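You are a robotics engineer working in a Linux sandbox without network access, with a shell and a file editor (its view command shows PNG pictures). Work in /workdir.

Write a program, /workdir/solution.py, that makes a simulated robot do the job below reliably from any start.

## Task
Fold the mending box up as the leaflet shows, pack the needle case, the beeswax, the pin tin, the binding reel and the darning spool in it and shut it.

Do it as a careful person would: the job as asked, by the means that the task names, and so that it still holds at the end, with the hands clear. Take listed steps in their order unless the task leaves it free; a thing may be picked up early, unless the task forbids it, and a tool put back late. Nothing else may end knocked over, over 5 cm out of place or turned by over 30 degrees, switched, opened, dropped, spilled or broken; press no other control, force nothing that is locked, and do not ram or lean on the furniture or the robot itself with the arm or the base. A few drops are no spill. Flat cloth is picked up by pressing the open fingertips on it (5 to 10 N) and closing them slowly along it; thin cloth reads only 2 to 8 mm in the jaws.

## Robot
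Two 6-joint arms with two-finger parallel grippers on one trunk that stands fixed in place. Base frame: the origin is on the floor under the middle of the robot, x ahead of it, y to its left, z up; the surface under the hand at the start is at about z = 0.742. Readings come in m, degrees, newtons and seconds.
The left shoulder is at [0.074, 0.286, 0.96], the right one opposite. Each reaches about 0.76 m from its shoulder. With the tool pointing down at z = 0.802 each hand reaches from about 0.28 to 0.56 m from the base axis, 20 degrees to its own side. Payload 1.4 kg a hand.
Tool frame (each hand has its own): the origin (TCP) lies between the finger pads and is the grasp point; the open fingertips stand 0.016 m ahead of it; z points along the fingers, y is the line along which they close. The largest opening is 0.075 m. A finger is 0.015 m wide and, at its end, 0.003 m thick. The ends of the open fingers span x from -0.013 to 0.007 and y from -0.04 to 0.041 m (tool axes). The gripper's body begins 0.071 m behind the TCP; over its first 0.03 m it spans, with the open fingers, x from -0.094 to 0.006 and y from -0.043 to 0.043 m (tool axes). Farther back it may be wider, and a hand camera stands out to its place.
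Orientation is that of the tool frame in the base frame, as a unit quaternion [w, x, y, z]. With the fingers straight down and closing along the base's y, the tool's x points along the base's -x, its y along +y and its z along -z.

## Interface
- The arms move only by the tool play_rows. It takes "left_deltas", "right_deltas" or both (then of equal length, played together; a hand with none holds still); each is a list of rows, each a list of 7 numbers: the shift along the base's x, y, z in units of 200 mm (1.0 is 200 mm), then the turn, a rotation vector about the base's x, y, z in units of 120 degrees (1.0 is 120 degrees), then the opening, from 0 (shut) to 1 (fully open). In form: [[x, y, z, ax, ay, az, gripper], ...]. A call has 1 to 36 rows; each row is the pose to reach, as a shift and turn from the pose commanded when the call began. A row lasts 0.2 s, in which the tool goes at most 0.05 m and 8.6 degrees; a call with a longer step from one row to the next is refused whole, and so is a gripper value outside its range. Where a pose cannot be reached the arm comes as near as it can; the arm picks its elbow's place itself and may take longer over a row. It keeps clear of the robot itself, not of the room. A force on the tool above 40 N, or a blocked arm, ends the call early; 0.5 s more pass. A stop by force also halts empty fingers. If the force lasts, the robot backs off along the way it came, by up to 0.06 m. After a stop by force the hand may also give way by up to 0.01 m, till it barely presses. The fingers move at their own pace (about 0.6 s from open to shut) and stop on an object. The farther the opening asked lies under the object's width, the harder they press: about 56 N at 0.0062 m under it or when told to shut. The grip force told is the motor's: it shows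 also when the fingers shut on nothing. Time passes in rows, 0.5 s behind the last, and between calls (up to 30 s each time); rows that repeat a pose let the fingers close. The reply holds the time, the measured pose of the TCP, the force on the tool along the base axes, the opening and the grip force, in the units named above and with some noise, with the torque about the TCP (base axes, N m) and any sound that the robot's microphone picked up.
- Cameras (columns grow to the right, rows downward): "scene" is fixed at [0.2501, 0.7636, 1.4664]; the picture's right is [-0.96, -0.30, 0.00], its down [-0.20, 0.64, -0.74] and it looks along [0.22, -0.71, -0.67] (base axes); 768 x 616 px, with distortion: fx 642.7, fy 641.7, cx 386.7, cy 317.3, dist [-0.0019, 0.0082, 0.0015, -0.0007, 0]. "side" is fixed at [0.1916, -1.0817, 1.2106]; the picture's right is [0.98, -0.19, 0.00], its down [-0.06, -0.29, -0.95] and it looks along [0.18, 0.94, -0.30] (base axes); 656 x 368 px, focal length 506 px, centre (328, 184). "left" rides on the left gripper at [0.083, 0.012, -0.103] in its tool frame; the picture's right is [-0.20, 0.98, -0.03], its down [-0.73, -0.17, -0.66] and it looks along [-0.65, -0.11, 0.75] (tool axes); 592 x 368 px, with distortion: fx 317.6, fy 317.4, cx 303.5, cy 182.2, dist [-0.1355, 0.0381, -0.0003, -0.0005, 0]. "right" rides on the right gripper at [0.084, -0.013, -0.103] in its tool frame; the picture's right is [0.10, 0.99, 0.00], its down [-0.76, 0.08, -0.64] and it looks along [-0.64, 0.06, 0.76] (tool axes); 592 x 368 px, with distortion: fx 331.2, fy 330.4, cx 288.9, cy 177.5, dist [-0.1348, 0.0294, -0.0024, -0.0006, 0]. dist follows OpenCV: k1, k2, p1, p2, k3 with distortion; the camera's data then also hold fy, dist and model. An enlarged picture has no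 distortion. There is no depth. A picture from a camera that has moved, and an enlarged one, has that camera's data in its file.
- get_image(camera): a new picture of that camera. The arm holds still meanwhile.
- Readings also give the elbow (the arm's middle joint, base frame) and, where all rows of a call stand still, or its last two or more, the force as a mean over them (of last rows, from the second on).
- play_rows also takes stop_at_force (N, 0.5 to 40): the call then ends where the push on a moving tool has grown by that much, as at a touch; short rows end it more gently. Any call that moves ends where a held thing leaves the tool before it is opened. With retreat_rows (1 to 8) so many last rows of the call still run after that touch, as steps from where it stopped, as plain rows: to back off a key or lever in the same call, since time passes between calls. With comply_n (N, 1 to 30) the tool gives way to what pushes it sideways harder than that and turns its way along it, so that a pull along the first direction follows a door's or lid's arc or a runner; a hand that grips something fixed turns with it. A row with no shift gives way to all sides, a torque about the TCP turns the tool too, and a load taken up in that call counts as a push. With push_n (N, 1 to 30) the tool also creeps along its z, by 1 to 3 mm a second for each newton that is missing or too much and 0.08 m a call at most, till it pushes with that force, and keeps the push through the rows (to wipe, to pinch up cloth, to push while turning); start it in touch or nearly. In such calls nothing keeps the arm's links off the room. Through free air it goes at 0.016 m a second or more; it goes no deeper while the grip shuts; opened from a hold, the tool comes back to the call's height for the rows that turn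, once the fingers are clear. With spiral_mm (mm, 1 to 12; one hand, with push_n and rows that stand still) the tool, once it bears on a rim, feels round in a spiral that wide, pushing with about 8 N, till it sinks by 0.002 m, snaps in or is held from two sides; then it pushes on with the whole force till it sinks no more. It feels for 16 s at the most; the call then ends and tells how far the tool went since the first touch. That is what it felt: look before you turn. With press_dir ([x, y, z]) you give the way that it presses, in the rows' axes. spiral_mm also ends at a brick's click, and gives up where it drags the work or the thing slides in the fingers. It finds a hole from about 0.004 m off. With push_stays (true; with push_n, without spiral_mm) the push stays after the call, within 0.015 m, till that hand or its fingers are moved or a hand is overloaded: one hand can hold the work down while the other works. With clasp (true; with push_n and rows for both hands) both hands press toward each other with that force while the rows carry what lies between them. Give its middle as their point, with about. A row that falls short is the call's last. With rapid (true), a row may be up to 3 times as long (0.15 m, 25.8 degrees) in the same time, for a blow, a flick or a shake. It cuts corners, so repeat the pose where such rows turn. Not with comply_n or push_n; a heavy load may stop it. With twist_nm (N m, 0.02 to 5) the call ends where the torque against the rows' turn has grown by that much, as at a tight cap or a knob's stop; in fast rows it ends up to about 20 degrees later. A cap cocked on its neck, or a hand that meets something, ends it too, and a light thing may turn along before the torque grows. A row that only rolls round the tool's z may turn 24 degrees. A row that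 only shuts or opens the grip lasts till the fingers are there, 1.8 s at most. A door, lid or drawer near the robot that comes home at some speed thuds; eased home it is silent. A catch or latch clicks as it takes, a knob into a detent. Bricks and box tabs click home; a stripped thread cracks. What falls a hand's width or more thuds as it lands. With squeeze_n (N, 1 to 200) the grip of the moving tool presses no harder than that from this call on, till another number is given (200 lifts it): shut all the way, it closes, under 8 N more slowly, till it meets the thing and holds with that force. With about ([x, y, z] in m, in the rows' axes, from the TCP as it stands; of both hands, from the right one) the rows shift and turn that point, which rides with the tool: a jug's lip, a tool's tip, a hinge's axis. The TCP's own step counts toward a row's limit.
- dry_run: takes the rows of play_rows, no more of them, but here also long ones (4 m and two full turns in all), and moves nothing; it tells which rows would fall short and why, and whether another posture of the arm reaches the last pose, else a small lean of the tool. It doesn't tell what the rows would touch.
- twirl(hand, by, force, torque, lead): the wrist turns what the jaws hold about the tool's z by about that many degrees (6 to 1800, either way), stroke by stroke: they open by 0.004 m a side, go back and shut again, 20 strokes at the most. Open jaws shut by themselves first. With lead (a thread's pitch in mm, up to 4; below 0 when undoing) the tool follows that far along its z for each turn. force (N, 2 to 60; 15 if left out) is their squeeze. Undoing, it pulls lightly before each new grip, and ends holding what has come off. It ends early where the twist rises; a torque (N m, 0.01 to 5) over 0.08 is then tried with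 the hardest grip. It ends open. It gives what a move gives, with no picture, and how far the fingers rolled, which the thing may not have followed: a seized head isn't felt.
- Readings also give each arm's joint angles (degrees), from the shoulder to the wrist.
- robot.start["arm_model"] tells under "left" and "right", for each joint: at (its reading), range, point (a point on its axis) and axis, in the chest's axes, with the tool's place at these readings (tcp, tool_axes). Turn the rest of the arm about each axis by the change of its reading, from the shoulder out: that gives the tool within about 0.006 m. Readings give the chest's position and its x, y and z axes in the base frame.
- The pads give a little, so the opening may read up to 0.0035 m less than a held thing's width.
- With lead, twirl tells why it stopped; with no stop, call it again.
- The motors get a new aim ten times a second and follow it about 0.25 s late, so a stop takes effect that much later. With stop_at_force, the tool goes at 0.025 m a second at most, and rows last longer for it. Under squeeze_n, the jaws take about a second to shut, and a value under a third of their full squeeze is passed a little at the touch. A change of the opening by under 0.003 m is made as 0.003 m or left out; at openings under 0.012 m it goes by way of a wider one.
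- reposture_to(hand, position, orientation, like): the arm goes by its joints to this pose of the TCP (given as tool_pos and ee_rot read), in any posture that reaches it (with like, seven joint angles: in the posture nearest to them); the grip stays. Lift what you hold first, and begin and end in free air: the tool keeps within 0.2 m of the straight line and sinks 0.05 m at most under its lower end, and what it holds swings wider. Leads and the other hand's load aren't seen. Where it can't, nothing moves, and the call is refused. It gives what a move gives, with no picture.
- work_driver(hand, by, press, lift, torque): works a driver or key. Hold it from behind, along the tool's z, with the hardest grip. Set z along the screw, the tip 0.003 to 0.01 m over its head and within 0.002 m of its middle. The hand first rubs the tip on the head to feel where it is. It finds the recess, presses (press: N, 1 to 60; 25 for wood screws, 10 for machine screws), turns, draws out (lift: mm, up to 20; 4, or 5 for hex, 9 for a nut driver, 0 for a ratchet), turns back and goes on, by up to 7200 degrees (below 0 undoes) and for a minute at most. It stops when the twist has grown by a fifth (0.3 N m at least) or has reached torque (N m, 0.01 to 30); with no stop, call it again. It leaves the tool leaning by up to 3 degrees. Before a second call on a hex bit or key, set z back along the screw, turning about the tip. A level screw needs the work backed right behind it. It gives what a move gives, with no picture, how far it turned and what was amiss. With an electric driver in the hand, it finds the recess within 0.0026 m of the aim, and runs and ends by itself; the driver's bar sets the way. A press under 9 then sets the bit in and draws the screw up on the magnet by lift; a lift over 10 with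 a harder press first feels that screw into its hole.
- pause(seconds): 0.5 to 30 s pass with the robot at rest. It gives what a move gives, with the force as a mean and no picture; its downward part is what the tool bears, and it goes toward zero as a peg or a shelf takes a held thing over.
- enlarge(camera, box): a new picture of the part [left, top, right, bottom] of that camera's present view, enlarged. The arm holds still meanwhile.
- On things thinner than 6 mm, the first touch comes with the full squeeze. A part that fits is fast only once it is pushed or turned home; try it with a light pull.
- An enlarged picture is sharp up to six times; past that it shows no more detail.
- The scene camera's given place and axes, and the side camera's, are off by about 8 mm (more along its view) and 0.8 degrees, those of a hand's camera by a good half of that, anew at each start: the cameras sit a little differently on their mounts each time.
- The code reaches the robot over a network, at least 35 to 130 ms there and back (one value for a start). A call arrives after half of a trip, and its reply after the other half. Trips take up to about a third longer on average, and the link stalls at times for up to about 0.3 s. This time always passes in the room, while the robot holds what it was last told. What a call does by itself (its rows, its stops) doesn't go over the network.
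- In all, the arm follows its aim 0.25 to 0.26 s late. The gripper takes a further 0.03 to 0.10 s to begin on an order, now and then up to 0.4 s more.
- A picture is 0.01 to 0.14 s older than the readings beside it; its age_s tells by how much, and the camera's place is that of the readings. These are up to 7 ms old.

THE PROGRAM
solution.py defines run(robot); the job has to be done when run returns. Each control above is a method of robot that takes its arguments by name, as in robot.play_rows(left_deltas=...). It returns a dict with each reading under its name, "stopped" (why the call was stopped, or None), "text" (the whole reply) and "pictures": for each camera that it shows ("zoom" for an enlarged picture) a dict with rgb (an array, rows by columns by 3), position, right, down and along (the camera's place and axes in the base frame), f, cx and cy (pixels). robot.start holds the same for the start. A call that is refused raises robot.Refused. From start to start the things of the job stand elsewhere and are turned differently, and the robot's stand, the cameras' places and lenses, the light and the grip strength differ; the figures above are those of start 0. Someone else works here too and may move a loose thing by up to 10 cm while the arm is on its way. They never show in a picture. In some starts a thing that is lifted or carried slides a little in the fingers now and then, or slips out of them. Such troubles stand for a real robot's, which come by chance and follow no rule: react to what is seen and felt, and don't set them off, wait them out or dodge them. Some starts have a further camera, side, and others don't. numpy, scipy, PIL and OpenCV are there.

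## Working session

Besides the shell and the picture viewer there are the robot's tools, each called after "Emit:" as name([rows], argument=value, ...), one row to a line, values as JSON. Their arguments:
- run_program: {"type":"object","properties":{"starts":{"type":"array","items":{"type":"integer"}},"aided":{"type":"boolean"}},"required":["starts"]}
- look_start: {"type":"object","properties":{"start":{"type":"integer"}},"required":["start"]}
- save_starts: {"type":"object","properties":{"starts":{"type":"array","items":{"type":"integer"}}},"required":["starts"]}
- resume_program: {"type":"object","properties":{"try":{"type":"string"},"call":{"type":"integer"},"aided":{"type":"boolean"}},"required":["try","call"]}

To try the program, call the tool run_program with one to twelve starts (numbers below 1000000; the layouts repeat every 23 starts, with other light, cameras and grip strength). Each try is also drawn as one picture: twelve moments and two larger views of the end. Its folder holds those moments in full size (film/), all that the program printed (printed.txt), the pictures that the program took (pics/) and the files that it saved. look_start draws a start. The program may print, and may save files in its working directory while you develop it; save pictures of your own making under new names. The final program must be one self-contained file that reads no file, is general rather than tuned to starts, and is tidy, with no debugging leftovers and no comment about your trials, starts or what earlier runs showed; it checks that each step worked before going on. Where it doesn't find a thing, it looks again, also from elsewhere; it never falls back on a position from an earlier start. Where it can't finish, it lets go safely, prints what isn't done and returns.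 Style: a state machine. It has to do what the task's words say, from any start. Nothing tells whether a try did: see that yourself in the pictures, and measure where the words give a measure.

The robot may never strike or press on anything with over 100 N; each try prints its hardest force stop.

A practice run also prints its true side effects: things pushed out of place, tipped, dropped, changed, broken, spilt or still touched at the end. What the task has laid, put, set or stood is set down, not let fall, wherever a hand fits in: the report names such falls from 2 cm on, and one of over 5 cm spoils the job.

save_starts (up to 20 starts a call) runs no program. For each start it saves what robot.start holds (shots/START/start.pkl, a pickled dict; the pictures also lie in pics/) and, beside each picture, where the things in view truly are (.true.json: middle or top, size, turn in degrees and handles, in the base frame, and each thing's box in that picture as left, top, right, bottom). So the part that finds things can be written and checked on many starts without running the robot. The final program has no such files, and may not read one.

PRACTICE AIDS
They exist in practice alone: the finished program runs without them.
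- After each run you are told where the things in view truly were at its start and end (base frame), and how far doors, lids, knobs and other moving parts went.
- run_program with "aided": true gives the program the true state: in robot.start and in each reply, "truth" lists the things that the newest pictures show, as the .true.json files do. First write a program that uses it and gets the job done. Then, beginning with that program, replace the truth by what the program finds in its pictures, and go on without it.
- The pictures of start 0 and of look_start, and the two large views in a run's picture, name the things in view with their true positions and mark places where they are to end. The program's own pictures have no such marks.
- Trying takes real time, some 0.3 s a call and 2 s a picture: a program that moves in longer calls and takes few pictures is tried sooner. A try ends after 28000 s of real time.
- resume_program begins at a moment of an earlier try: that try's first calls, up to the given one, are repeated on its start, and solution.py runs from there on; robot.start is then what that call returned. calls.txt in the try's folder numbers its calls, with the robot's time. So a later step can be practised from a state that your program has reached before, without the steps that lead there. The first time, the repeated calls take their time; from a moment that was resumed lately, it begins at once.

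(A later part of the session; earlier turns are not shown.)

```bash
cd /workdir; cat src/ways.py src/plan.py
```

```text
# ---------------------------------------------------------------------------------------------
# Ways to work the carton. Each gives the hand's stations for one choice of grip and posture.
# ---------------------------------------------------------------------------------------------

Station = namedtuple('Station', 'phase T gap box touch push', defaults=((), np.zeros(3)))
BLADE = np.array([(x, y, 16 - back) for back in np.arange(0.3, 50) for x in (5.5, 0, -6.5 - 0.7 * back) for y in (0, 3 + back / 7)]) * MM


def choices(**values):
    return [dict(zip(values, row)) for row in itertools.product(*values.values())]


def hand_of(name):
    return 1 if name.endswith('R') else -1


def blade(T, gap, fingers=(1, -1)):
    """Points on the edges of the fingers."""
    return apply(T, np.vstack([(BLADE + (0, gap / 2, 0)) * (1, finger, 1) for finger in fingers]))


def touching(T, points, box, panel):
    """The tool moved square to a panel till the first of its points meets the outer face, and that spot of the panel."""
    local = apply(inv(box.frame[panel]), points)
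    local = local[within(PANELS[panel]['outline'], local)]
    spot = local[local[:, 2].argmax()]
    return shifted(T, box.along(0, 0, -THICK / 2 - spot[2], panel)), spot / MM


def gripping(box, panel, spot, inward, skew, flip):
    """Tool pose that holds a panel by its faces, with the fingertips at this spot."""
    z = rot(UP * skew * DEG) @ vec(*inward, 0)
    return tip_at(box.frame[panel][:3, :3] @ np.column_stack([flip * np.cross(UP, z), flip * UP, z]), box.at(*spot, 0, panel))


def backed(T, distance):
    return shifted(T, -distance * T[:3, 2])


def rocked(box, crease, angle):
    """The whole carton tipped over the front or back edge of its floor."""
    return box.placed(box.T @ turn_about(PANELS[crease]['hinge'], PANELS[crease]['axis'], -angle * DEG))


def ear_lift(box, ear, flip, follow):
    """One finger bears on the end of a flat ear and takes it up by friction."""
    end, inward = (-130, box.along(0, 1)) if ear.startswith('ear') else (124, box.along(0, -1))
    gap, x = 0.03, hand_of(ear) * (110 if end < 0 else 113)
    R = aimed(-UP + 0.14 * inward, flip * box.along(1, 0))
    pad = TIP - vec(0, gap / 2, 0) * np.sign(R[:, 1] @ inward)

    def at(state, ahead, up=0.0):
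        turn = state.frame[ear][:3, :3] @ box.T[:3, :3].T
        turned = rot(rotvec(turn) * follow) @ R
        return pose(turned, state.at(x, end, -1.1, ear) + turn @ inward * ahead + UP * up - turned @ pad), gap, state

    flat = box.bent(**{ear: 0})
    near = NAMES
    way = [Station('over', *at(flat, -0.005, 0.03)), Station('near', *at(flat, -0.005, 0.009)),
           Station('meet', *at(flat, -0.005), near), Station('meet', *at(flat, 0), near, -4 * UP),
           Station('meet', *at(flat, 0.001), near, 3.5 * inward - 4 * UP)]
    for angle in (10, 22, 36, 52, 68):
        state = box.bent(**{ear: angle})
        way.append(Station('lift', *at(state, 0.001), [ear], 3.5 * state.along(0, -np.sign(end), 0, ear)))
    away = shifted(way[-1].T, 0.02 * UP - 0.01 * inward)
    return way + [Station('leave', away, gap, box.bent(**{ear: 32})), Station('leave', shifted(away, 0.02 * UP), gap, box.bent(**{ear: 32}))], 0


def straddling(box, panel, T, spot, gap, run):
    """Stations that bring the open fingers round a panel and shut them, and by how much they rub it on the way."""
    T = tip_at(T[:3, :3], box.at(*spot, 0, panel))
    normal = box.along(0, 0, 1, panel)
    inward = unit(T[:3, 2] - normal * (normal @ T[:3, 2]))
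    T = shifted(T, 0.009 * (T[:3, 2] - inward))
    T = shifted(T, UP * max(0, box.T[2, 3] - 0.5 * MM - blade(T, gap)[:, 2].min()))
    rub = 0
    for finger in (1, -1):
        local = apply(inv(box.frame[panel]), blade(T, gap, [finger]))
        rub = (THICK / 2 - local[within(PANELS[panel]['outline'], local), 2] * np.sign(finger * T[:3, 1] @ normal)).max(initial=rub)
    near = shifted(T, 2 * MM * UP - run * inward)
    return [Station('over', backed(near, 0.025), gap, box), Station('near', near, gap, box),
            Station('meet', T, gap, box, [panel]), Station('grip', T, 0.0, box, [panel])], rub


def releasing(station, run):
    return [station._replace(phase='open', gap=0.024), station._replace(phase='leave', gap=0.024, T=backed(station.T, run))]


def side_fold(box, ear, twist, skew, flip, angle, backward=0):
    """Take a raised ear by its faces, and with it swing the side wall up to this angle. Past upright the ear is bent back."""
    side, m = PANELS[ear]['parent'], hand_of(ear)
    end = -1 if ear.startswith('ear') else 1
    spot = (m * 115, end * 104 - 2)

    def held(phase, wall, bend):
        state = box.bent(**{side: wall, ear: bend})
        return Station(phase, gripping(state, ear, spot, (-m, 0), m * end * skew, flip), 0.0, state, [ear, side])

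    start, rest = box[side] + twist, resting(angle) + 5
    way, rub = straddling(box, ear, held('bend', start, box[ear]).T, spot, 0.026, 0.03)
    way += [held('bend', wall, np.interp(wall, (85, 112, 128), (box[ear], 2, -backward))) for wall in np.linspace(start, angle, 7)]
    way += [held('ease', wall, np.interp(wall, (95, 128), (box[ear] if angle <= 90 else 5, -backward))) for wall in np.linspace(angle, rest, 4)[1:]]
    return way + releasing(way[-1], 0.05), rub / 0.005 + abs(skew - 10) / 200 + twist / 300


def leaning(box, tilt, bearing, roll):
    return box.T[:3, :3] @ rot(tilt * DEG * level_axes(bearing * DEG)[0]) @ aimed(-UP, level_axes(roll * DEG)[0])


def bearing_on(R, gap, fingers, box, panel, edge, depth):
    """Tool pose in which the fingers bear on a wall's outer face this far in from its edge, or with their flank on that edge."""
    F, axis = box.frame[panel], PANELS[panel]['axis']
    inward, z = np.cross(axis, UP), R[:, 2] @ F[:3, :3]
    slope = rot(axis * max(0, math.atan2(-z[2], z @ inward)))
    inward, ahead, edge = F[:3, :3] @ slope @ inward, F[:3, :3] @ slope @ UP, box.at(*edge, -1.5, panel)
    P = blade(pose(R), gap, fingers)
    start = P[(P @ (R[:, 2] + ahead / 3)).argmax()]
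    P = P[(start - P) @ inward < depth] - start
    return pose(R, edge + depth * inward - start - (P @ ahead).max() * ahead)


def ear_fold(box, ear, tilt, bearing, roll, follow, angle):
    """Shut fingertips sweep a standing ear round, well past square."""
    end, R = -1 if ear.startswith('ear') else 1, leaning(box, tilt, bearing, roll)
    way, cost = [], 0
    for bend in np.linspace(min(box[ear], 20), angle, 6):
        state = box.bent(**{ear: bend})
        T = tip_at(R @ rot(-UP * hand_of(ear) * end * follow * bend * DEG), state.at(hand_of(ear) * 111, end * 113, 0, ear))
        met, spot = touching(T, blade(T, 0), state, ear)
        cost = max(cost, (apart(met, T)[0] / 0.014) ** 2, (110 - abs(spot[1])) / 20)
        way.append(Station('bend', met, 0.0, state, [ear], state.along(0, 0, 1.5, ear)))
    clear = shifted(way[0].T, way[0].box.along(0, 0, -0.012, ear))
    eased = [station._replace(phase='ease', push=np.zeros(3)) for station in way[-2:1:-1]]
    return [Station('over', shifted(clear, 0.045 * UP), 0.0, box), Station('near', clear, 0.0, box)] + way + eased + [
        eased[-1]._replace(phase='leave', T=backed(eased[-1].T, 0.055))], cost


def rocking(box, crease, side, skew, flip, angle):
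    """Hold a side wall and tip the tray onto its front or back wall, which the table folds."""
    m, end = hand_of(side), -1 if crease == 'front' else 1
    spot = (m * 109, end * 40)

    def held(phase, tilt, bend):
        state = rocked(box.bent(**{crease: max(tilt, bend)}), crease, tilt)
        return Station(phase, shifted(gripping(state, side, spot, (-m, 0), -m * end * skew, flip), UP * MM * min(tilt, 2)), 0.0, state, [side])

    way = straddling(box, side, held('meet', 0, 0).T, spot, 0.026, 0.048)[0]
    way += [held('bend', tilt, box[crease]) for tilt in np.linspace(0, angle, 6)[1:]]
    way += [held('ease', tilt, resting(angle) + 5) for tilt in np.linspace(angle, 0, 6)[1:]]
    return way + releasing(way[-1], 0.06), abs(skew - 20) / 200


def carrying(box, panel, along, twist, skew, flip, route):
    """Take the carton by a panel that stands up, and slide it through the poses of the route."""
    m = hand_of(panel)
    spot, inward = {'ear': ((m * 112, -108), (0, 1)), 'rea': ((m * 112, 102), (0, -1)), 'sid': ((m * 111, along), (-m, 0)),
                    'fro': ((along, -97), (0, 1))}[panel[:3]]
    held = box.bent(**{panel: box[panel] + twist})
    T = gripping(held, panel, spot, inward, skew, flip)
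    way, touch = straddling(box, panel, T, spot, 0.032, 0.042)[0], [panel]
    if panel == 'front':
        middle, touch = box.along(0, 0.0033), ['front', 'top', 'inner', 'earL', 'earR']
        way, T = [s._replace(T=shifted(s.T, middle), touch=touch) for s in way], shifted(T, middle)
    way += [Station('carry', place @ inv(box.T) @ T, 0.0, held.placed(place), touch) for place in [box.T] + route]
    return way + releasing(way[-1], 0.05), abs(skew) / 150 + twist / 150


def rolling(box, x, skew, flip, tilt):
    """One finger pushes the inner wall up and over; the other comes down outside, and the two press the double wall shut."""
    def at(phase, front, top, inner, force):
        state, curl = box.bent(front=front, top=top, inner=inner), top + inner
        R = box.T[:3, :3] @ rot(vec(np.interp(curl, (90, 155), (tilt, 0)) * DEG, 0, 0)) @ rot(vec(0, skew * DEG, 0)) @ aimed(-UP, (flip, 0, 0))
        finger, gap = np.sign(R[:, 1] @ box.along(0, 1)), np.interp(front, (30, 70), (0.012, 0.046))
        if curl > 90:
            gap = min(gap, apply(inv(box.T), state.at(x, -156, -1.5, 'inner'))[1] + 0.0785 + 0.005 * (curl < 170))
        push = state.along(0, 0, force, 'inner')
        push[:2] *= np.interp(curl, (90, 140), (1, 0))
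        return Station(phase, bearing_on(R, gap, [finger], state, 'inner', (x, -168.4), 0.0125), gap, state, ['front', 'top', 'inner'], push)

    now, top, inner = box['front'], box['top'], box['inner']
    first = at('near', now, top, inner, 0)
    way = [first._replace(phase='over', T=shifted(first.T, box.along(0, -0.03, 0.03))), first._replace(T=shifted(first.T, box.along(0, -0.012)))]
    way += [at('raise', front, top + 6, inner + 5, 2) for front in np.linspace(now, 90, 4)]
    way += [at('roll', 91, curl, 13, 5) for curl in (15, 30, 45, 60, 75, 90)]
    way += [at('roll', 90, 92, curl, 6) for curl in (25, 38, 50, 62, 74)]
    last = at('press', 90, 90, 90, 0)
    return way + [last._replace(gap=0.0), last._replace(phase='open', gap=0.03),
                  last._replace(phase='leave', gap=0.03, T=backed(last.T, 0.065))], abs(skew) / 120 + abs(x) / 200 + abs(tilt - 30) / 100


def edge_fold(box, panel, along, skew, flip, twist, sink, angle):
    """Take a wing or the flap by its faces and bend it to this angle, while the lid sinks by `sink` degrees."""
    m = hand_of(panel)
    spot, inward = ((along, 279.5), (0, -1)) if panel == 'flap' else ((m * 103, 205 + along / 2), (-m, 0))

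    def held(phase, bend, low):
        state = rocked(box.bent(**{panel: bend}), 'back', low)
        return Station(phase, gripping(state, panel, spot, inward, skew, flip), 0.0, state, [panel])

    way = straddling(box, panel, held('bend', box[panel] + twist, 0).T, spot, 0.034, 0.035)[0]
    way += [held('bend', *both) for both in np.linspace((box[panel] + twist, 0), (angle, sink), 6)]
    way += [held('ease', *both) for both in np.linspace((angle, sink), (resting(angle) + 5, 0), 4)[1:]]
    return way + releasing(way[-1], 0.045), abs(skew) / 250 + sink / 250 + twist / 300


def spanning(box, upper, lower, skew, flip):
    """Tool pose and opening that put one fingertip on each of two points, which lie one behind the other."""
    x, y = -flip * box.along(1, 0), flip * unit(upper - lower)
    R = rot(flip * y * skew * DEG) @ np.column_stack([x, y, np.cross(x, y)])
    return pose(R, (upper + lower) / 2 - R @ (TIP - vec(0.006, 0, 0) * np.sign(skew) * flip)), np.linalg.norm(upper - lower)


def steadying(box, depth, skew, flip):
    """Hold the tray down and back while the lid comes over: one fingertip on top of the front wall, one before it."""
    T, gap = spanning(box, box.at(0, -71.5, 44.5), box.at(0, -78, 44.5 - depth), skew, flip)
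    touch, after = ['front', 'top', 'inner', 'earL', 'earR'], box.bent(back=90, lid=58)

    def at(phase, y, z, state=box, push=(0, 0)):
        return Station(phase, shifted(T, box.along(0, y, z) * MM), gap, state, touch, box.along(0, *push))

    return [at('over', -35, 25), at('near', -14, 4), at('meet', 0, 4), at('meet', 0, 0, box, (0, -5)), at('hold', 0, 0, after, (6, -18)),
            at('leave', 0, 0, after), at('leave', -20, 12, after)], abs(skew) / 120 + abs(depth - 10) / 20


def lid_push(box, x, tilt, bearing, roll):
    """Shut fingertips bring the lid up and over, and then stand behind the back wall."""
    R = leaning(box, tilt, bearing, roll)

    def at(phase, back, lid, depth):
        state = box.bent(back=back, lid=lid)
        T = bearing_on(R, 0, (1, -1), state, 'lid', (x, 263.2), depth * MM)
        return Station(phase, T, 0.0, state, ['lid', 'flap'], state.along(0, 0, 220 / (143 - depth), 'lid'))

    first = at('near', box['back'], box['lid'], 20)._replace(push=np.zeros(3))
    clear = shifted(first.T, box.along(0, 0.018))
    way = [first._replace(phase='over', T=shifted(clear, box.along(0, 0.025, 0.03))), first._replace(T=clear)]
    way += [at('raise', *stage, 20) for stage in ((48, 8), (60, 15), (72, 20), (80, 28)) if sum(stage) > box['back'] + box['lid']]
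    way += [at('lower', *stage) for stage in ((85, 32, 55), (90, 34, 85), (90, 42, 88), (90, 50, 90), (90, 58, 90))]
    state = box.bent(back=90, lid=62)
    T = shifted(bearing_on(R, 0, (1, -1), state, 'back', (x, 119.7), 0.01), box.along(0, -0.002))
    behind, touch = shifted(T, box.along(0, 0.015)), ['lid', 'back', 'rearL', 'rearR']
    way += [Station('round', P, 0.0, state, touch) for P in (shifted(way[-1].T, box.along(0, 0.012, 0.012)), shifted(behind, 0.035 * UP), behind)]
    state = state.bent(lid=90, flap=90)
    return way + [Station('brace', T, 0.0, state, touch, box.along(0, -1)), Station('leave', behind, 0.0, state, touch),
                  Station('leave', backed(behind, 0.05), 0.0, state)], abs(x) / 150 + abs(bearing - 180) / 300


def tucking(box, x, skew, flip):
    """One fingertip holds the lid down, the other bends the flap in and leads it behind the front wall."""
    def at(phase, lid, flap, upper, lower, force):
        state = box.bent(back=90, lid=lid, flap=flap)
        T, gap = spanning(box, state.at(x, 119.7 + upper, -1.5, 'lid'), state.at(x, 119.7 + lower[0], lower[1], 'lid'), skew, flip)
        return Station(phase, T, gap, state, ['lid', 'flap', 'top', 'inner', 'front', 'earL', 'earR'], state.along(0, *force, 'lid'))

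    def bending(phase, lid, flap, clear=0):
        lower = 143.5 + (24 * math.cos(flap * DEG) + 1.5) / math.sin(flap * DEG) + clear
        return at(phase, lid, flap, min(lower - 36, 131), (lower, 24), (-max(0, flap - box['flap']) ** 0.5 / 2, 1.3))

    first = bending('hold', 62, box['flap'], 4)
    above = first._replace(box=first.box.bent(lid=58), push=np.zeros(3))
    way = [above._replace(phase='over', T=shifted(first.T, 0.055 * UP)), above._replace(phase='near', T=shifted(first.T, 0.028 * UP)), first]
    way += [bending('tuck', *stage) for stage in ((63, 70), (65, 90), (68, 103), (72, 111), (78.5, 111)) if stage[1] > box['flap']]
    way += [at('free', 79, 97, 100, lower, (0, 2)) for lower in ((145, 17), (152, 8), (152, -4))]
    way += [at('shut', 90, 90, 100, (151, -4), (0, 4)), at('press', 90, 90, 100, (151, -4), (0, 12))]
    eased = way[-1]._replace(phase='ease', push=np.zeros(3))
    return way + [eased, eased._replace(phase='leave', T=shifted(eased.T, 0.05 * UP))], abs(x) / 150 + abs(skew) / 150


def round_item(box, item, yaw, tilt, gap):
    """Stations that come down to an item from above the walls."""
    R = item.T[:3, :3] @ aimed(-UP, level_axes(yaw * DEG)[0]) @ rot(vec(0, tilt * DEG, 0))
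    T = tip_at(R, item.T[:3, 3] + UP * item.size[2] / 2 + 2 * MM * R[:, 0])
    T = backed(T, (blade(T, 0)[:, 2].min() - item.T[2, 3] - 4.5 * MM) / R[2, 2])
    return [Station('over', shifted(T, UP * (box.T[2, 3] + 0.064 - item.T[2, 3])), gap, box),
            Station('near', shifted(T, UP * item.size[2]), gap, box), Station('meet', T, gap, box, ['floor'])]


def crowding(balls, others):
    """A cost that grows from 0 to 1 as the room between the balls and the other items shrinks from 10 mm to 1 mm."""
    return max([(0.01 - ball_gap(balls, other.balls)) / 0.009 for other in others] + [0])


def finger_balls(station):
    P = blade(station.T, station.gap)[::5]
    return np.c_[P, 0 * P[:, 0]]


def picking(box, item, yaw, tilt, play, others):
    way = round_item(box, item, yaw, tilt, item.size[int(yaw % 180 == 0)] + play * MM)
    cost = (18 - play) / 30 + abs(tilt) / 300 + 0.15 * (yaw % 180 != 0 and not item.round)
    return way + [way[0]._replace(phase='lift', gap=0.0)], cost + crowding(finger_balls(way[-1]), others) / 2


def stowed(box, item):
    """Whether an item stands on the carton's floor, out of the way of the wings and the flap."""
    return (np.abs(apply(inv(box.T), item.balls[:, :3])[:, :2] - (0, 4 * MM)) < (0.08, 0.064)).all()


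def stowing(box, item, yaw, tilt, slot, turn, others):
    item = item.placed(box.T @ pose(rot(UP * turn * DEG), vec(*slot, 1.5) * MM))
    way = round_item(box, item, yaw, tilt, item.size[int(yaw % 180 == 0)] + 8 * MM)
    cost = abs(tilt) / 300 + 0.1 * (turn % 180 != 0 and not item.round)
    return way + [way[0]._replace(phase='leave')], cost + crowding(np.vstack([item.balls, finger_balls(way[-1])]), others)


def resting(angle):
    """The angle that a crease springs back to after it was bent this far."""
    return np.interp(angle, (15, 47, 87, 108, 137, 170), (0, 19, 43, 55, 76, 111))


class Repertoire:
    """All the ways of one step, as arrays, with what each leaves between the hand and the carton."""

    def __init__(self, box, step):
        made = [(option, *step.script(box, **option)) for option in step.options]
        made = [m for m in made if m[2] < 1]
        self.box, self.step, self.options, self.cost = box, step, [m[0] for m in made], np.array([m[2] for m in made])
        self.ways = [m[1] for m in made]
        self.T, self.gap, self.push = (np.array([[getattr(s, field) for s in way] for way in self.ways]) for field in ('T', 'gap', 'push'))
        self.known = {}

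    def hand_ease(self, arm, k):
        """1 or more where the hand has ample room beside the carton and over the table; 0 where it has none."""
        if (arm, k) not in self.known:
            B = arm.hand_balls(self.T[k], self.gap[k])
            gaps = panel_gaps(np.array([s.box.stack for s in self.ways[k]]), B)
            gaps[:, :FINGERS] += np.array([[name in s.touch for name in NAMES] for s in self.ways[k]])[:, None]
            gaps = np.minimum(gaps.min(2), B[..., 2] - B[..., 3] - self.box.T[2, 3] + (np.arange(B.shape[1]) < PADS) * 0.008)
            self.known[arm, k] = min(gaps[:, :PADS].min() / 0.003, gaps[:, PADS:].min() / 0.012)
        return self.known[arm, k]


PLACES = np.moveaxis(np.mgrid[0.22:0.55:0.02, 0:0.45:0.02, -217.5:76:7.5], 0, -1)
Plan = namedtuple('Plan', 'merit arm step option pin swept')


class Planner(Watcher):
    """Chooses an arm and a way for a step, and a place where the other hand can hold the carton down meanwhile."""

    def offers(self, stock, M, arms, least):
        """The ways that an arm can take with the carton moved by M, the likeliest first."""
        ranked = []
        for arm in (arms or self.arms) if stock.ways else ():
            Q = arm.reach(M @ stock.T)
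            sent = Q + arm.lean(Q, stock.push @ M[:3, :3].T)
            ease = np.minimum(arm.spare(Q), arm.spare(sent)).min(1) / (10 * DEG)
            smooth = np.abs(np.diff(Q, axis=1)).max((1, 2)) < 70 * DEG
            ranked += [(min(ease[k], 1) - stock.cost[k], ease[k], arm, k, Q[k], sent[k]) for k in np.where((ease > 0.25) & smooth)[0]]
        for bound, ease, arm, k, Q, sent in sorted(ranked, key=lambda r: -r[0]):
            if bound < least:
                return
            ease = min(ease, stock.hand_ease(arm, k), 1)
            if ease > max(0.25, least + stock.cost[k]):
                B = arm.balls(np.vstack([Q, sent]), np.tile(stock.gap[k], 2))
                links = B[:len(Q), :LINKS]
                low = min(panel_gaps(M @ np.array([s.box.stack for s in stock.ways[k]]), links).min(), (links[..., 2] - links[..., 3]).min() - self.table)
                ease = min(ease, (self.room(arm, B).min() - 0.01) / 0.02, low / 0.02)
                if ease > max(0.25, least + stock.cost[k]):
                    yield bound, ease, arm, k, B

    def pins(self, arm, box, force, spots):
        """Postures in which shut fingertips can press the carton down, the room they have, and their balls."""
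        rows = np.array(list(itertools.product(range(len(spots)), (0, 20, 35, 50), (-35, 0, 35), (-100, -50, 0, 50, 100))))
        P = apply(box.T, np.c_[spots, np.full(len(spots), 1.5)] * MM)[rows[:, 0]]
        yaw = np.arctan2(*(P - arm.base)[:, 1::-1].T)
        T = arm.chain(np.c_[-arm.mirror * yaw, 0 * yaw, 0 * yaw, (rows[:, 1:] * (-1, 1, 1) + (180, 90, 0)) * DEG])[0]
        T[:, :3, 3] = P - T[:, :3, :3] @ TIP - UP * ((blade(np.eye(4), 0) - TIP) @ T[:, 2, :3].T).min(0)[:, None]
        Q, above = arm.reach(T), arm.reach(pose(p=0.04 * UP) @ T)
        sent = Q + arm.lean(Q, -force * UP)
        ease = np.min([arm.spare(q) for q in (Q, sent, above)], 0) / (10 * DEG)
        T, Q, sent, ease = (a[ease > 0.25] for a in (T, Q, sent, ease))
        B = np.stack([arm.balls(Q, 0.0), arm.balls(sent, 0.0)], 1)
        if len(B):
            gaps = panel_gaps(box.stack, B[:, 0])
            gaps[:, LINKS:LINKS + PADS, 0] = 1
            ease = np.min([ease, (self.room(arm, B).min(1) - 0.01) / 0.02, gaps.min((1, 2)) / 0.016 - 0.15, 1.3 * -T[:, 2, 2] - 0.2], 0)
        best = np.argsort(-ease)[:(ease > 0.25).sum()]
        return T[best], ease[best], B[best]

    def plan(self, stock, M=np.eye(4), least=-1.0, enough=9.0, arms=None, avoid=None):
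        """The best plan, or None. Its merit is over `least`; the search ends at one that has `enough`."""
        best, pins, tried = None, {}, 0
        for bound, ease, arm, k, B in self.offers(stock, M, arms, least):
            if best and best.merit >= min(bound, enough) or tried == 12:
                break
            pin, swept = None, bulk(B[::2]).reshape(-1, 4)
            if avoid is not None:
                ease = min(ease, (ball_gap(swept, avoid) - 0.008) / 0.025)
            if stock.step.pin:
                if arm not in pins:
                    pins[arm] = self.pins(self.other(arm), stock.box.placed(M @ stock.box.T), *stock.step.pin)
                T, pin_ease, P = pins[arm]
                if not len(T):
                    continue
                tried += 1
                between = ball_gap(bulk(P).reshape(len(P), -1, 4), swept)
                likely = np.argsort(-np.minimum(pin_ease, between / 0.03))[:4]
                both = np.minimum(pin_ease[likely], (ball_gap(P[likely], B.reshape(-1, 4)).min(1) - 0.012) / 0.025)
                ease, pin = min(ease, both.max()), T[likely[both.argmax()]]
            if ease > 0.25 and ease - stock.cost[k] > (best.merit if best else least):
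                best = Plan(ease - stock.cost[k], arm, stock.step, stock.options[k], pin, swept)
        return best

    def duet(self, lead, seconds, *terms):
        """Plans for one arm to take the lead, and the other one the rest while it keeps clear of the first; or None."""
        firsts = filter(None, (self.plan(lead, *terms, arms=[arm]) for arm in self.arms))
        return best_team([first] + [self.plan(stock, *terms, arms=[self.other(first.arm)], avoid=first.swept) for stock in seconds] for first in firsts)

    def elbow_room(self):
        """For each of PLACES, how far the carton would be from what stands about, and its tray from the table's edge."""
        def spread(local):
            x, y = level_axes(PLACES[..., 2] * DEG)
            return PLACES[..., None, :] * (1, 1, 0) + local[:, :1] * x[..., None, :] + local[:, 1:2] * y[..., None, :]

        local = apply(inv(self.box.T), self.box.outline()[::5])
        P, loose = spread(local), [np.linalg.norm(CELLS - item.T[:2, 3], axis=2) - 0.03 for item in self.loose_items()]
        about = np.min([self.ground.board, self.ground.tall - 0.01] + loose, 0)
        room = np.minimum(lookup(about, P), P[..., 0] - np.where(local[:, 2] > 0.06, 0.14, 0.08)).min(-1)
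        return np.minimum(room, lookup(self.ground.edge, spread(np.array(mirrored((0.07, -0.1), (0.07, 0.1))))).min(-1) + 0.02)

    def better_place(self, team_at):
        """A route for the carton to a place where the work is easy. `team_at(M, least, enough)` gives the plans for it moved by M."""
        here, room = vec(*self.box.T[:2, 3], wrap(heading(self.box.T) + 1.2) / DEG - 1.2 / DEG), self.elbow_room()
        toll = np.maximum(0.025 - room, 0) ** 2 * 8000
        node = start = np.unravel_index(np.linalg.norm((PLACES - here) / (0.02, 0.02, 7.5), axis=3).argmin(), room.shape)
        effort, hop = np.full(room.shape, 1e6), np.linalg.norm(np.mgrid[-1:2, -1:2, -1:2], axis=0)
        effort[start] = 0
        for _ in range(70):
            effort = np.minimum(effort, ndimage.grey_erosion(effort, structure=-hop, mode='nearest') + toll)
        best, likely = -0.8, np.argwhere((room > 0.018) & (np.indices(room.shape)[:2] % 2 == 0).all(0))
        for k in sorted(map(tuple, likely), key=lambda k: effort[k]):
            least, merit = max(best + 0.015 * effort[k] + 0.05, -0.1), 0.7
            for turn in (0, -5, 5):
                team = least < merit and team_at(self.place(PLACES[k] + (0, 0, turn)) @ inv(self.box.T), least, merit)
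                merit = min(merit, worth(team))
            if merit > least:
                best, node = merit - 0.015 * effort[k], k
        log('place', PLACES[node], best, effort[node], room[node])  #D
        if node == start:
            raise Stuck('there is no place for the box where the hands can work on it')
        route = []
        while node != start:
            route.append(PLACES[node])
            around = [tuple(np.clip(np.add(node, d), 0, np.subtract(room.shape, 1))) for d in itertools.product((-1, 0, 1), repeat=3)]
            node = min((k for k in around if k != node), key=lambda k: effort[k] + math.dist(k, node))
        route = np.array([here] + route[::-1])
        route[1:-1] = (route[:-2] + route[1:-1] + route[2:]) / 3
        return [self.place(p) for p in route[:0:-2][::-1]]

    def place(self, where):
        return pose(rot(UP * where[2] * DEG), (*where[:2], self.table + THICK / 2))


def worth(team):
    return min(plan.merit for plan in team) if team and all(team) else -9


def best_team(teams):
    return max((team for team in teams if worth(team) > -9), key=worth, default=None)


def bulk(B):
    """The few balls that make up most of an arm."""
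    return B[..., np.r_[5:LINKS, LINKS + PADS:B.shape[-2]:4, LINKS, -7, -6], :]
```

```bash
cd /workdir; cat src/hands.py src/debug.py
```

```text
# ---------------------------------------------------------------------------------------------
# Carrying out the steps
# ---------------------------------------------------------------------------------------------

# worked: the creases that it bends. dwell: seconds to hold the bend. pin: the other hand's force, and where it may press.
Step = namedtuple('Step', 'script options worked dwell pin', defaults=((), 0, None))
FLIPS = (1, -1)
SLOTS = [(0, 2), (-46, -27), (46, -27), (-46, 31), (46, 31)]


def carry_step(panels, route, twists=(0,), **more):
    return Step(carrying, choices(panel=panels, along=(-40, 0, 40), twist=twists, skew=(-45, -20, 0, 20, 45), flip=FLIPS, route=[route]), **more)


class Hands(Planner):
    def __init__(self, robot):
        super().__init__(robot)
        self.worked, self.source, self.locked = (), None, False

    def way(self, plan):
        return plan.step.script(self.box, **plan.option)[0]

    def arrange(self, team_at):
        """The plans that `team_at` gives, after sliding the carton to where it gives good ones if need be."""
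        for moves in range(6):
            team = team_at(np.eye(4), -1, 9)
            if worth(team) > (0.3 if moves == 0 else 0.15 - 0.15 * moves):
                return team
            try:
                route = self.better_place(team_at)
                plan = self.slide_plan(route)
            except Stuck:
                if team:
                    return team
                raise
            self.perform(plan)
        raise Stuck('the box does not get to where the hands can work on it')

    def slide_plan(self, route):
        """A plan for sliding the carton along as much of the route as one grip allows."""
        box = self.box
        handles = [['front']] * self.locked + [[name for name in NAMES if name[:-1] in kinds and box[name] > 18] for kinds in (('side',), ('ear', 'rear'))]
        handles = [panels for panels in handles if panels][:2 if self.locked or min(box['sideL'], box['sideR']) < 18 else 1]
        for least, length, panels in itertools.product((0.3, -0.3), range(len(route), 0, -1), handles):
            plan = self.plan(Repertoire(box, carry_step(panels, route[:length], (0,) if min(box[p] for p in panels) > 60 else (0, 15, 30))), least=least)
            if plan:
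                return plan
        raise Stuck('no hand can take hold of the box to move it')

    def work(self, steps):
        """Do whichever of these steps comes easiest."""
        def team_at(*terms):
            if self.box not in stocks:
                stocks[self.box] = [Repertoire(self.box, step) for step in steps]
            return best_team([self.plan(stock, *terms)] for stock in stocks[self.box])

        stocks = {}
        plan, = self.arrange(team_at)
        self.perform(plan)
        return plan

    def approach(self, plan):
        """Bring the hand to its first station, and give its way for the carton as it is seen from there."""
        log('==', plan.step.script.__name__, plan.arm.side, *['%s=%s' % kv for kv in plan.option.items() if kv[0] not in ('route', 'item', 'others')], plan.merit)  #D
        first = self.way(plan)[0]
        self.travel(plan.arm, plan.arm.reach(first.T), first.gap)
        self.glance(plan.arm)
        return self.way(plan)

    def go(self, arm, way, *phases, speed=0.06, **options):
        self.follow({arm: [(s.T, s.gap, s.push) for s in way if s.phase in phases]}, speed, **options)

    def bear(self, arm, stations, limit=14):
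        """Push through the stations, with as much force as it takes to keep up with them."""
        extra = 0
        for s in stations:
            usual, way = np.linalg.norm(s.push), unit(s.push)
            for _ in range(4):
                force = np.clip(usual + extra, 0, limit)
                self.move(arm, shifted(s.T, GIVE * force * way), gap=s.gap, push=force * way, speed=0.04)
                lag = (apply(arm.aim, TIP) - arm.tip) @ way
                extra = force - usual + 230 * lag
                if lag < 3 * MM or force == limit:
                    break
            trace(self, arm, s)  #D
            if lag > 0.015:
                raise Stuck('the card is jammed')

    def lock(self, arm):
        """Drag the pinched double wall down until its tabs click into the floor."""
        self.move(arm, squeeze_n=10)
        for force in (10, 16, 22):
            self.move(arm, shifted(arm.aim, -MM * UP), push=-force * UP)
            self.take(self.robot.pause(seconds=1))
        self.move(arm)
        self.move(arm, gap=0.014, speed=0.003)
        self.move(arm, squeeze_n=200)

    def perform(self, plan):
        """Carry out a plan for one hand, and see what has come of it."""
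        arm, other, step = plan.arm, self.other(plan.arm), plan.step
        self.park(arm if step.pin else other)
        if step.pin:
            self.travel(other, other.reach(shifted(plan.pin, 0.04 * UP)), 0.0)
            self.move(other, shifted(plan.pin, 0.004 * UP), speed=0.05)
            self.move(other, push=-step.pin[0] * UP)
        way, self.worked = self.approach(plan), step.worked
        try:
            for phase in dict.fromkeys(s.phase for s in way[1:]):
                part = [s for s in way if s.phase == phase]
                if phase in ('bend', 'raise', 'roll') and part[0].push.any():
                    self.bear(arm, part)
                else:
                    self.go(arm, way, phase, speed=0.03 if phase in ('meet', 'grip', 'press') else 0.06)
                    if phase in ('grip', 'bend', 'lift', 'press'): trace(self, arm, part[-1])  #D
                if phase == 'near':
                    self.settle(arm)
                if phase in ('grip', 'press') and not MM < arm.width < 0.013:
                    raise Stuck('the fingers missed the card')
                if phase in ('press', 'carry') and 'inner' in step.worked:
                    self.lock(arm)
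                if phase in ('bend', 'carry') and step.dwell:
                    self.take(self.robot.pause(seconds=step.dwell))
        finally:
            reached = min(reversed(part), key=lambda s: np.dot(apart(s.T, arm.T), (1, 0.1))).box
            self.adopt(reached if step.script is carrying else reached.placed(self.box.T))
        if step.pin:
            self.park(arm)
            self.move(other)
            self.move(other, shifted(other.aim, 0.04 * UP))
        self.survey(*step.worked)

    def let_go(self):
        """Put back whatever is held, and take both hands away from the work; one that pins the carton goes last."""
        if self.source and self.source[0].width > 0.012:
            arm, way = self.source
            self.travel(arm, arm.reach(way[0].T))
            self.move(arm, way[2].T)
        self.source = None
        for arm in sorted(self.arms, key=lambda arm: -arm.push[2]):
            if self.clearances(arm, arm.q[None], arm.width).min() < 0.03:
                gap = arm.width + 0.016 if arm.gap < arm.width - MM else arm.gap
                self.play({arm: [(arm.q, gap, np.zeros(3))]}, 0.05, squeeze_n=200)
                ways = [np.clip(arm.reach(shifted(backed(arm.T, back), up * UP)), arm.low, arm.high) for back, up in ((0.045, 0), (0.03, 0.02), (0, 0.045))]
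                room = [np.minimum(self.clearances(arm, np.linspace(arm.q, q, 8), gap).min(1), 0.01).sum() for q in ways]
                self.play({arm: [(ways[np.argmax(room)], gap, np.zeros(3))]}, 0.05)
            self.park(arm)

    def transfer(self, name):
        """Take an item from wherever it is and set it down in the carton."""
        def team_at(*terms):
            if self.box not in stocks:
                stocks[self.box] = []
                for tilt, yaws in itertools.product((0, 15, -15, 30, -30, 42, -42), [range(0, 360, 15)] if item.round else [(0, 180), (90, 270)]):
                    pick = Repertoire(self.box, Step(picking, choices(item=[item], yaw=yaws, tilt=[tilt], play=(18, 10), others=[others()])))
                    picks = list(filter(None, (self.plan(pick, arms=[arm]) for arm in self.arms)))
                    options = choices(item=[item], yaw=yaws[:1], tilt=[tilt], slot=SLOTS, turn=range(0, 360, 30), others=[others()])
                    stocks[self.box] += itertools.product(picks, [Repertoire(self.box, Step(stowing, options))] if picks else [])
            return best_team([pick, self.plan(stock, *terms, arms=[pick.arm])] for pick, stock in stocks[self.box] if pick.merit > terms[1])

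        def others():
            return [other for other in self.items.values() if other.name != name]

        item, stocks = self.items[name], {}
        self.mind(but=name)
        pick, stow = self.arrange(team_at)
        arm, way = pick.arm, self.way(pick)
        log('== pack', name, arm.side, *['%s=%s' % kv for p in (pick, stow) for kv in p.option.items() if kv[0] not in ('item', 'others')], pick.merit, stow.merit)  #D
        self.park(self.other(arm))
        self.travel(arm, arm.reach(way[0].T), way[0].gap)
        shot = self.hand_shot(arm)
        unseen = self.spot_items([name], [shot]) and self.spot_items([name], self.views_of(item.T[None, :3, 3], 0.11))
        self.mind(but=name)
        seen = self.items[name]
        turn = wrap(2 * (heading(seen.T) - heading(item.T))) / 2
        if unseen and shot.shows(item.balls[:, :3], shot.T).mean() > 0.9 or apart(seen.T, item.T)[0] > 0.012 or abs(turn) > 15 * DEG and not item.round:
            raise Stuck('the %s has been moved' % name)
        seen = seen.placed(pose(rot(UP * turn * (not item.round)) @ item.T[:3, :3], (*seen.T[:2, 3], item.T[2, 3])))
        way = picking(self.box, **{**pick.option, 'item': seen})[0]
        self.go(arm, way, 'near')
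        self.settle(arm)
        self.go(arm, way, 'meet', speed=0.04)
        self.settle(arm, within=1.5 * MM)
        self.move(arm, gap=0.0, squeeze_n=14)
        self.take(self.robot.pause(seconds=1))
        log('  grip', arm.width / MM, seen.size / MM)  #D
        if arm.width < 0.012:
            raise Stuck('the fingers missed the %s' % name)
        self.source = arm, way
        self.go(arm, way, 'lift')
        self.travel(arm, arm.reach(self.way(stow)[0].T), margin=0.02)
        self.glance()
        over, near, down, _ = self.way(stow)
        self.move(arm, over.T, near.T, speed=0.06)
        self.settle(arm)
        self.move(arm, shifted(down.T, -3 * MM * UP), speed=0.03)
        if arm.width < 0.012:
            raise Stuck('the %s has slipped out' % name)
        self.source = None
        self.move(arm, gap=arm.width + 9 * MM, speed=0.01)
        self.items[name] = item.placed(self.box.T @ pose(rot(UP * stow.option['turn'] * DEG), vec(*stow.option['slot'], 1.5) * MM))
        self.move(arm, over.T, speed=0.06, squeeze_n=200)
        self.mind()

    def lower_lid(self, push, hold):
        """One hand steadies the tray while the other brings the lid over until its wings are between the walls."""
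        self.park(push.arm)
        steady = self.approach(hold)
        self.go(hold.arm, steady, 'near')
        self.settle(hold.arm)
        self.go(hold.arm, steady, 'meet', 'hold', speed=0.03)
        way = self.approach(push)
        self.go(push.arm, way, 'near')
        self.settle(push.arm)
        self.bear(push.arm, [s for s in way if s.phase == 'raise'])
        self.bear(push.arm, [s for s in way if s.phase == 'lower'])
        self.go(hold.arm, steady, 'leave', speed=0.03)
        self.box = self.box.bent(back=90, lid=58)

    def tuck_flap(self, push, tuck):
        """The second hand takes over the lid, and tucks the flap in while the first stands behind the carton."""
        one, two = push.arm, tuck.arm
        result = find_carton(self.box, self.views_of(self.box.outline(), 0.02) + [self.hand_shot(two)], 0.016, 6, ('lid', 'flap'))
        check_box(self, result, [], self.box, 'lowered', [])  #D
        if share(result.found)[0] > 50 and share(result.found)[1] > 0.5:
            self.adopt(result.box)
        two.bias = np.zeros(3)
        way, behind = self.approach(tuck), self.way(push)
        self.go(two, way, 'near')
        self.settle(two)
        self.go(two, way, 'hold', speed=0.03)
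        self.go(one, behind, 'round')
        self.settle(one)
        brace, = (s.T for s in behind if s.phase == 'brace')
        self.move(one, brace, speed=0.03)
        back, unloaded = self.box.along(0, 1), (one.bias, two.bias)
        for s in way:
            if s.phase == 'free':
                one.bias, two.bias = unloaded
            if s.phase in ('tuck', 'free', 'shut', 'press'):
                counter = -back * max(s.push @ back, 0)
                self.follow({two: [(shifted(s.T, GIVE * s.push), s.gap, s.push)], one: [(shifted(brace, GIVE * counter), 0.0, counter)]}, 0.03)
                if s.phase == 'tuck':
                    self.settle(one, two, within=1.5 * MM, free={one: [back], two: [back, UP]})
                trace(self, two, s)  #D
        self.take(self.robot.pause(seconds=8))
        self.go(one, behind, 'leave')
        self.go(two, way, 'ease', 'leave')
        self.box = self.box.bent(back=88, lid=93, flap=86)

import pickle, time as _time
np.set_printoptions(linewidth=200, suppress=True, precision=2)
class Spy:
    """dev wrapper: counts calls, keeps truth"""
    def __init__(s, robot):
        s.r = robot; s.start = robot.start; s.Refused = robot.Refused; s.n = 0; s.truth = {}; s.last = None; s.clock = 0
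    def __getattr__(s, name):
        def f(**kw):
            s.n += 1
            r = getattr(s.r, name)(**kw); s.last = r; s.clock = r.get('clock', s.clock)
            if name in ('play_rows', 'pause'): s.truth = {}
            elif 'truth' in r: s.truth.update({t['name'].replace('mending box ', ''): t for t in r['truth']})
            odd = [l for l in r['text'].splitlines() if not l.startswith(('left_', 'right_', 'clock', 'chest', 'taken')) and 'joints allow' not in l and 'times; it' not in l]
            if odd: log('  REPLY', odd)
            return r
        return f
SPY = None
def log(*a):
    with open('log.txt', 'a') as f: print('[%d %.0fs]' % (SPY.n, SPY.clock) if SPY else '', *[round(float(x), 2) if isinstance(x, (float, np.floating)) else x for x in a], file=f)
def spy(robot):
    global SPY
    SPY = Spy(robot); return SPY
TRUE = {'left side': 'sideL', 'right side': 'sideR', 'left front ear': 'earL', 'right front ear': 'earR', 'left back ear': 'rearL', 'right back ear': 'rearR', 'front wall': 'front', 'wall top': 'top', 'inner wall': 'inner', 'back wall': 'back', 'lid': 'lid', 'left lid wing': 'wingL', 'right lid wing': 'wingR', 'lid flap': 'flap'}
def true_angles(): return {TRUE[k]: t['now'] for k, t in SPY.truth.items() if k in TRUE}
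def tell(*a):
    b = SPY.truth.get('mending box', {})
    log(*a, '| TRUE', b.get('centre'), b.get('yaw'), b.get('tilt'), ' '.join('%s=%g' % kv for kv in sorted(true_angles().items()) if kv[1]))
def plain(o):
    if isinstance(o, dict): return {k: plain(v) for k, v in o.items()}
    if isinstance(o, (list, tuple)): return (list if isinstance(o, list) else tuple)(plain(v) for v in o)
    if isinstance(o, Arm): return {'__arm': o.side}
    if type(o).__name__ in ('Carton', 'View', 'Shot', 'Item', 'Ground'): return {'__c': type(o).__name__, 'd': plain({k: v for k, v in o.__dict__.items() if k not in ('colour', 'pale', 'dark', 'grain')})}
    return o
def unplain(o, arms):
    if isinstance(o, dict):
        if '__arm' in o: return arms[o['__arm']]
        if '__c' in o:
            c = globals()[o['__c']]; x = c.__new__(c); x.__dict__.update(unplain(o['d'], arms)); return x
        return {k: unplain(v, arms) for k, v in o.items()}
    if isinstance(o, (list, tuple)): return type(o)(unplain(v, arms) for v in o)
    return o
def save(b, name):
    d = plain({k: v for k, v in b.__dict__.items() if k != 'robot'})
    pickle.dump((d, {a.side: a.__dict__ for a in b.arms}, SPY.n), open('ck_%s.pkl' % name, 'wb')); log('SAVED', name)
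def load(path, cls, robot=None):
    d, ad, n = pickle.load(open(path, 'rb')); arms = {}
    for k, v in ad.items(): arms[k] = Arm.__new__(Arm); arms[k].__dict__.update({'push': np.zeros(3), **v})
    b = cls.__new__(cls); b.__dict__.update(unplain(d, arms))
    if robot: b.robot = spy(robot); SPY.n = n
    return b
def local(b, P): return apply(inv(b.box.T), P) / MM

MEND = True
def true_pose(t): return pose(rot(UP * t['yaw'] * DEG), t['centre'])
def true_box(b):
    if 'mending box' not in SPY.truth or not hasattr(b, 'off'): return None
    T = b.off @ true_pose(SPY.truth['mending box']); T[2, 3] = b.box.T[2, 3]
    return Carton(T, {**b.box.angles, **true_angles()})
def jpeg(shots):
    out = plain(shots)
    for s in out: s['d']['rgb'] = cv2.imencode('.webp', s['d']['rgb'], [cv2.IMWRITE_WEBP_QUALITY, 101])[1]
    return out
def check_box(b, r, shots, guess, worked, unsure):
    t = true_box(b); e = ''
    if t: e = 'ERR %.1fmm %.1f ' % tuple(np.divide(apart(t.T, r.box.T), (MM, DEG))) + ' '.join('%s%+.0f' % (k, r.box[k] - v) for k, v in true_angles().items() if abs(r.box[k] - v) > 4) + ' tilt' * (SPY.truth['mending box'].get('tilt', 0) > 1)
    log('  ' + (worked if isinstance(worked, str) else 'survey (%.3f %.3f %.0f) ' % (*r.box.T[:2, 3], heading(r.box.T) / DEG) + ' '.join('%s=%.0f' % (k, r.box[k]) for k in worked)), '%d %.2f' % share(r.found), *unsure, e)
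    pickle.dump(dict(plain(dict(true=t, known=list(true_angles()), guess=guess, worked=worked, got=r.box)), shots=jpeg(shots)), open('look_%04d.pkl' % SPY.n, 'wb'))
def mend_box(b):
    t = true_box(b)
    if t and MEND and (apart(t.T, b.box.T)[0] > .006 or any(abs(b.box[k] - v) > 9 for k, v in true_angles().items() if k not in ('top', 'inner'))): log('MENDED'); b.box = t
def check_item(b, name, item, shots):
    t = SPY.truth.get(name)
    if hasattr(b, 'off'):
        e = (item.T[:3, 3] + UP * item.size[2] / 2 - apply(b.off, t['centre'])) / MM if t and item else np.zeros(3)
        if not item or np.abs(e).max() > 5:
            log('  item', name, item and item.note, e); pickle.dump(dict(plain(dict(true=t, box=b.box, table=b.table)), shots=jpeg(shots)), open('item_%04d.pkl' % SPY.n, 'wb'))
    return item
def show_ground(b, shots):
    s = b.fixed_shot(min(b.fixed)); g = b.ground
    if 'mending box' in SPY.truth: b.off = b.box.T @ inv(true_pose(SPY.truth['mending box']))
    im = sample(s.rgb, s.project(np.dstack([CELLS, 0 * CELLS[..., 0] + b.table]))) // 2
    im[g.edge < 0, 2] += 100; im[g.board < 0, 1] += 100; im[g.tall < 0, 0] += 120; cv2.imwrite('ground.png', im[::-1, ::-1, ::-1])
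    pickle.dump(dict(plain(dict(box=b.box, items=b.items, truth=SPY.truth)), shots=jpeg(shots + [s])), open('ground.pkl', 'wb')); log('items', len(b.items))
def trace(b, arm, s):
    if not hasattr(b, 'off'): return
    b.robot.get_image(camera=min(b.fixed))
    log('    .', s.phase, 'err', (arm.tip - apply(arm.aim, TIP)) @ b.box.T[:3, :3] / MM, 'F %.1f w %.1f' % (np.linalg.norm(arm.push), arm.width / MM),
        ' '.join('%s=%.0f/%.0f' % (k, v, s.box[k]) for k, v in sorted(true_angles().items()) if abs(v - b.box[k]) > 4 or abs(v - s.box[k]) > 4))
```

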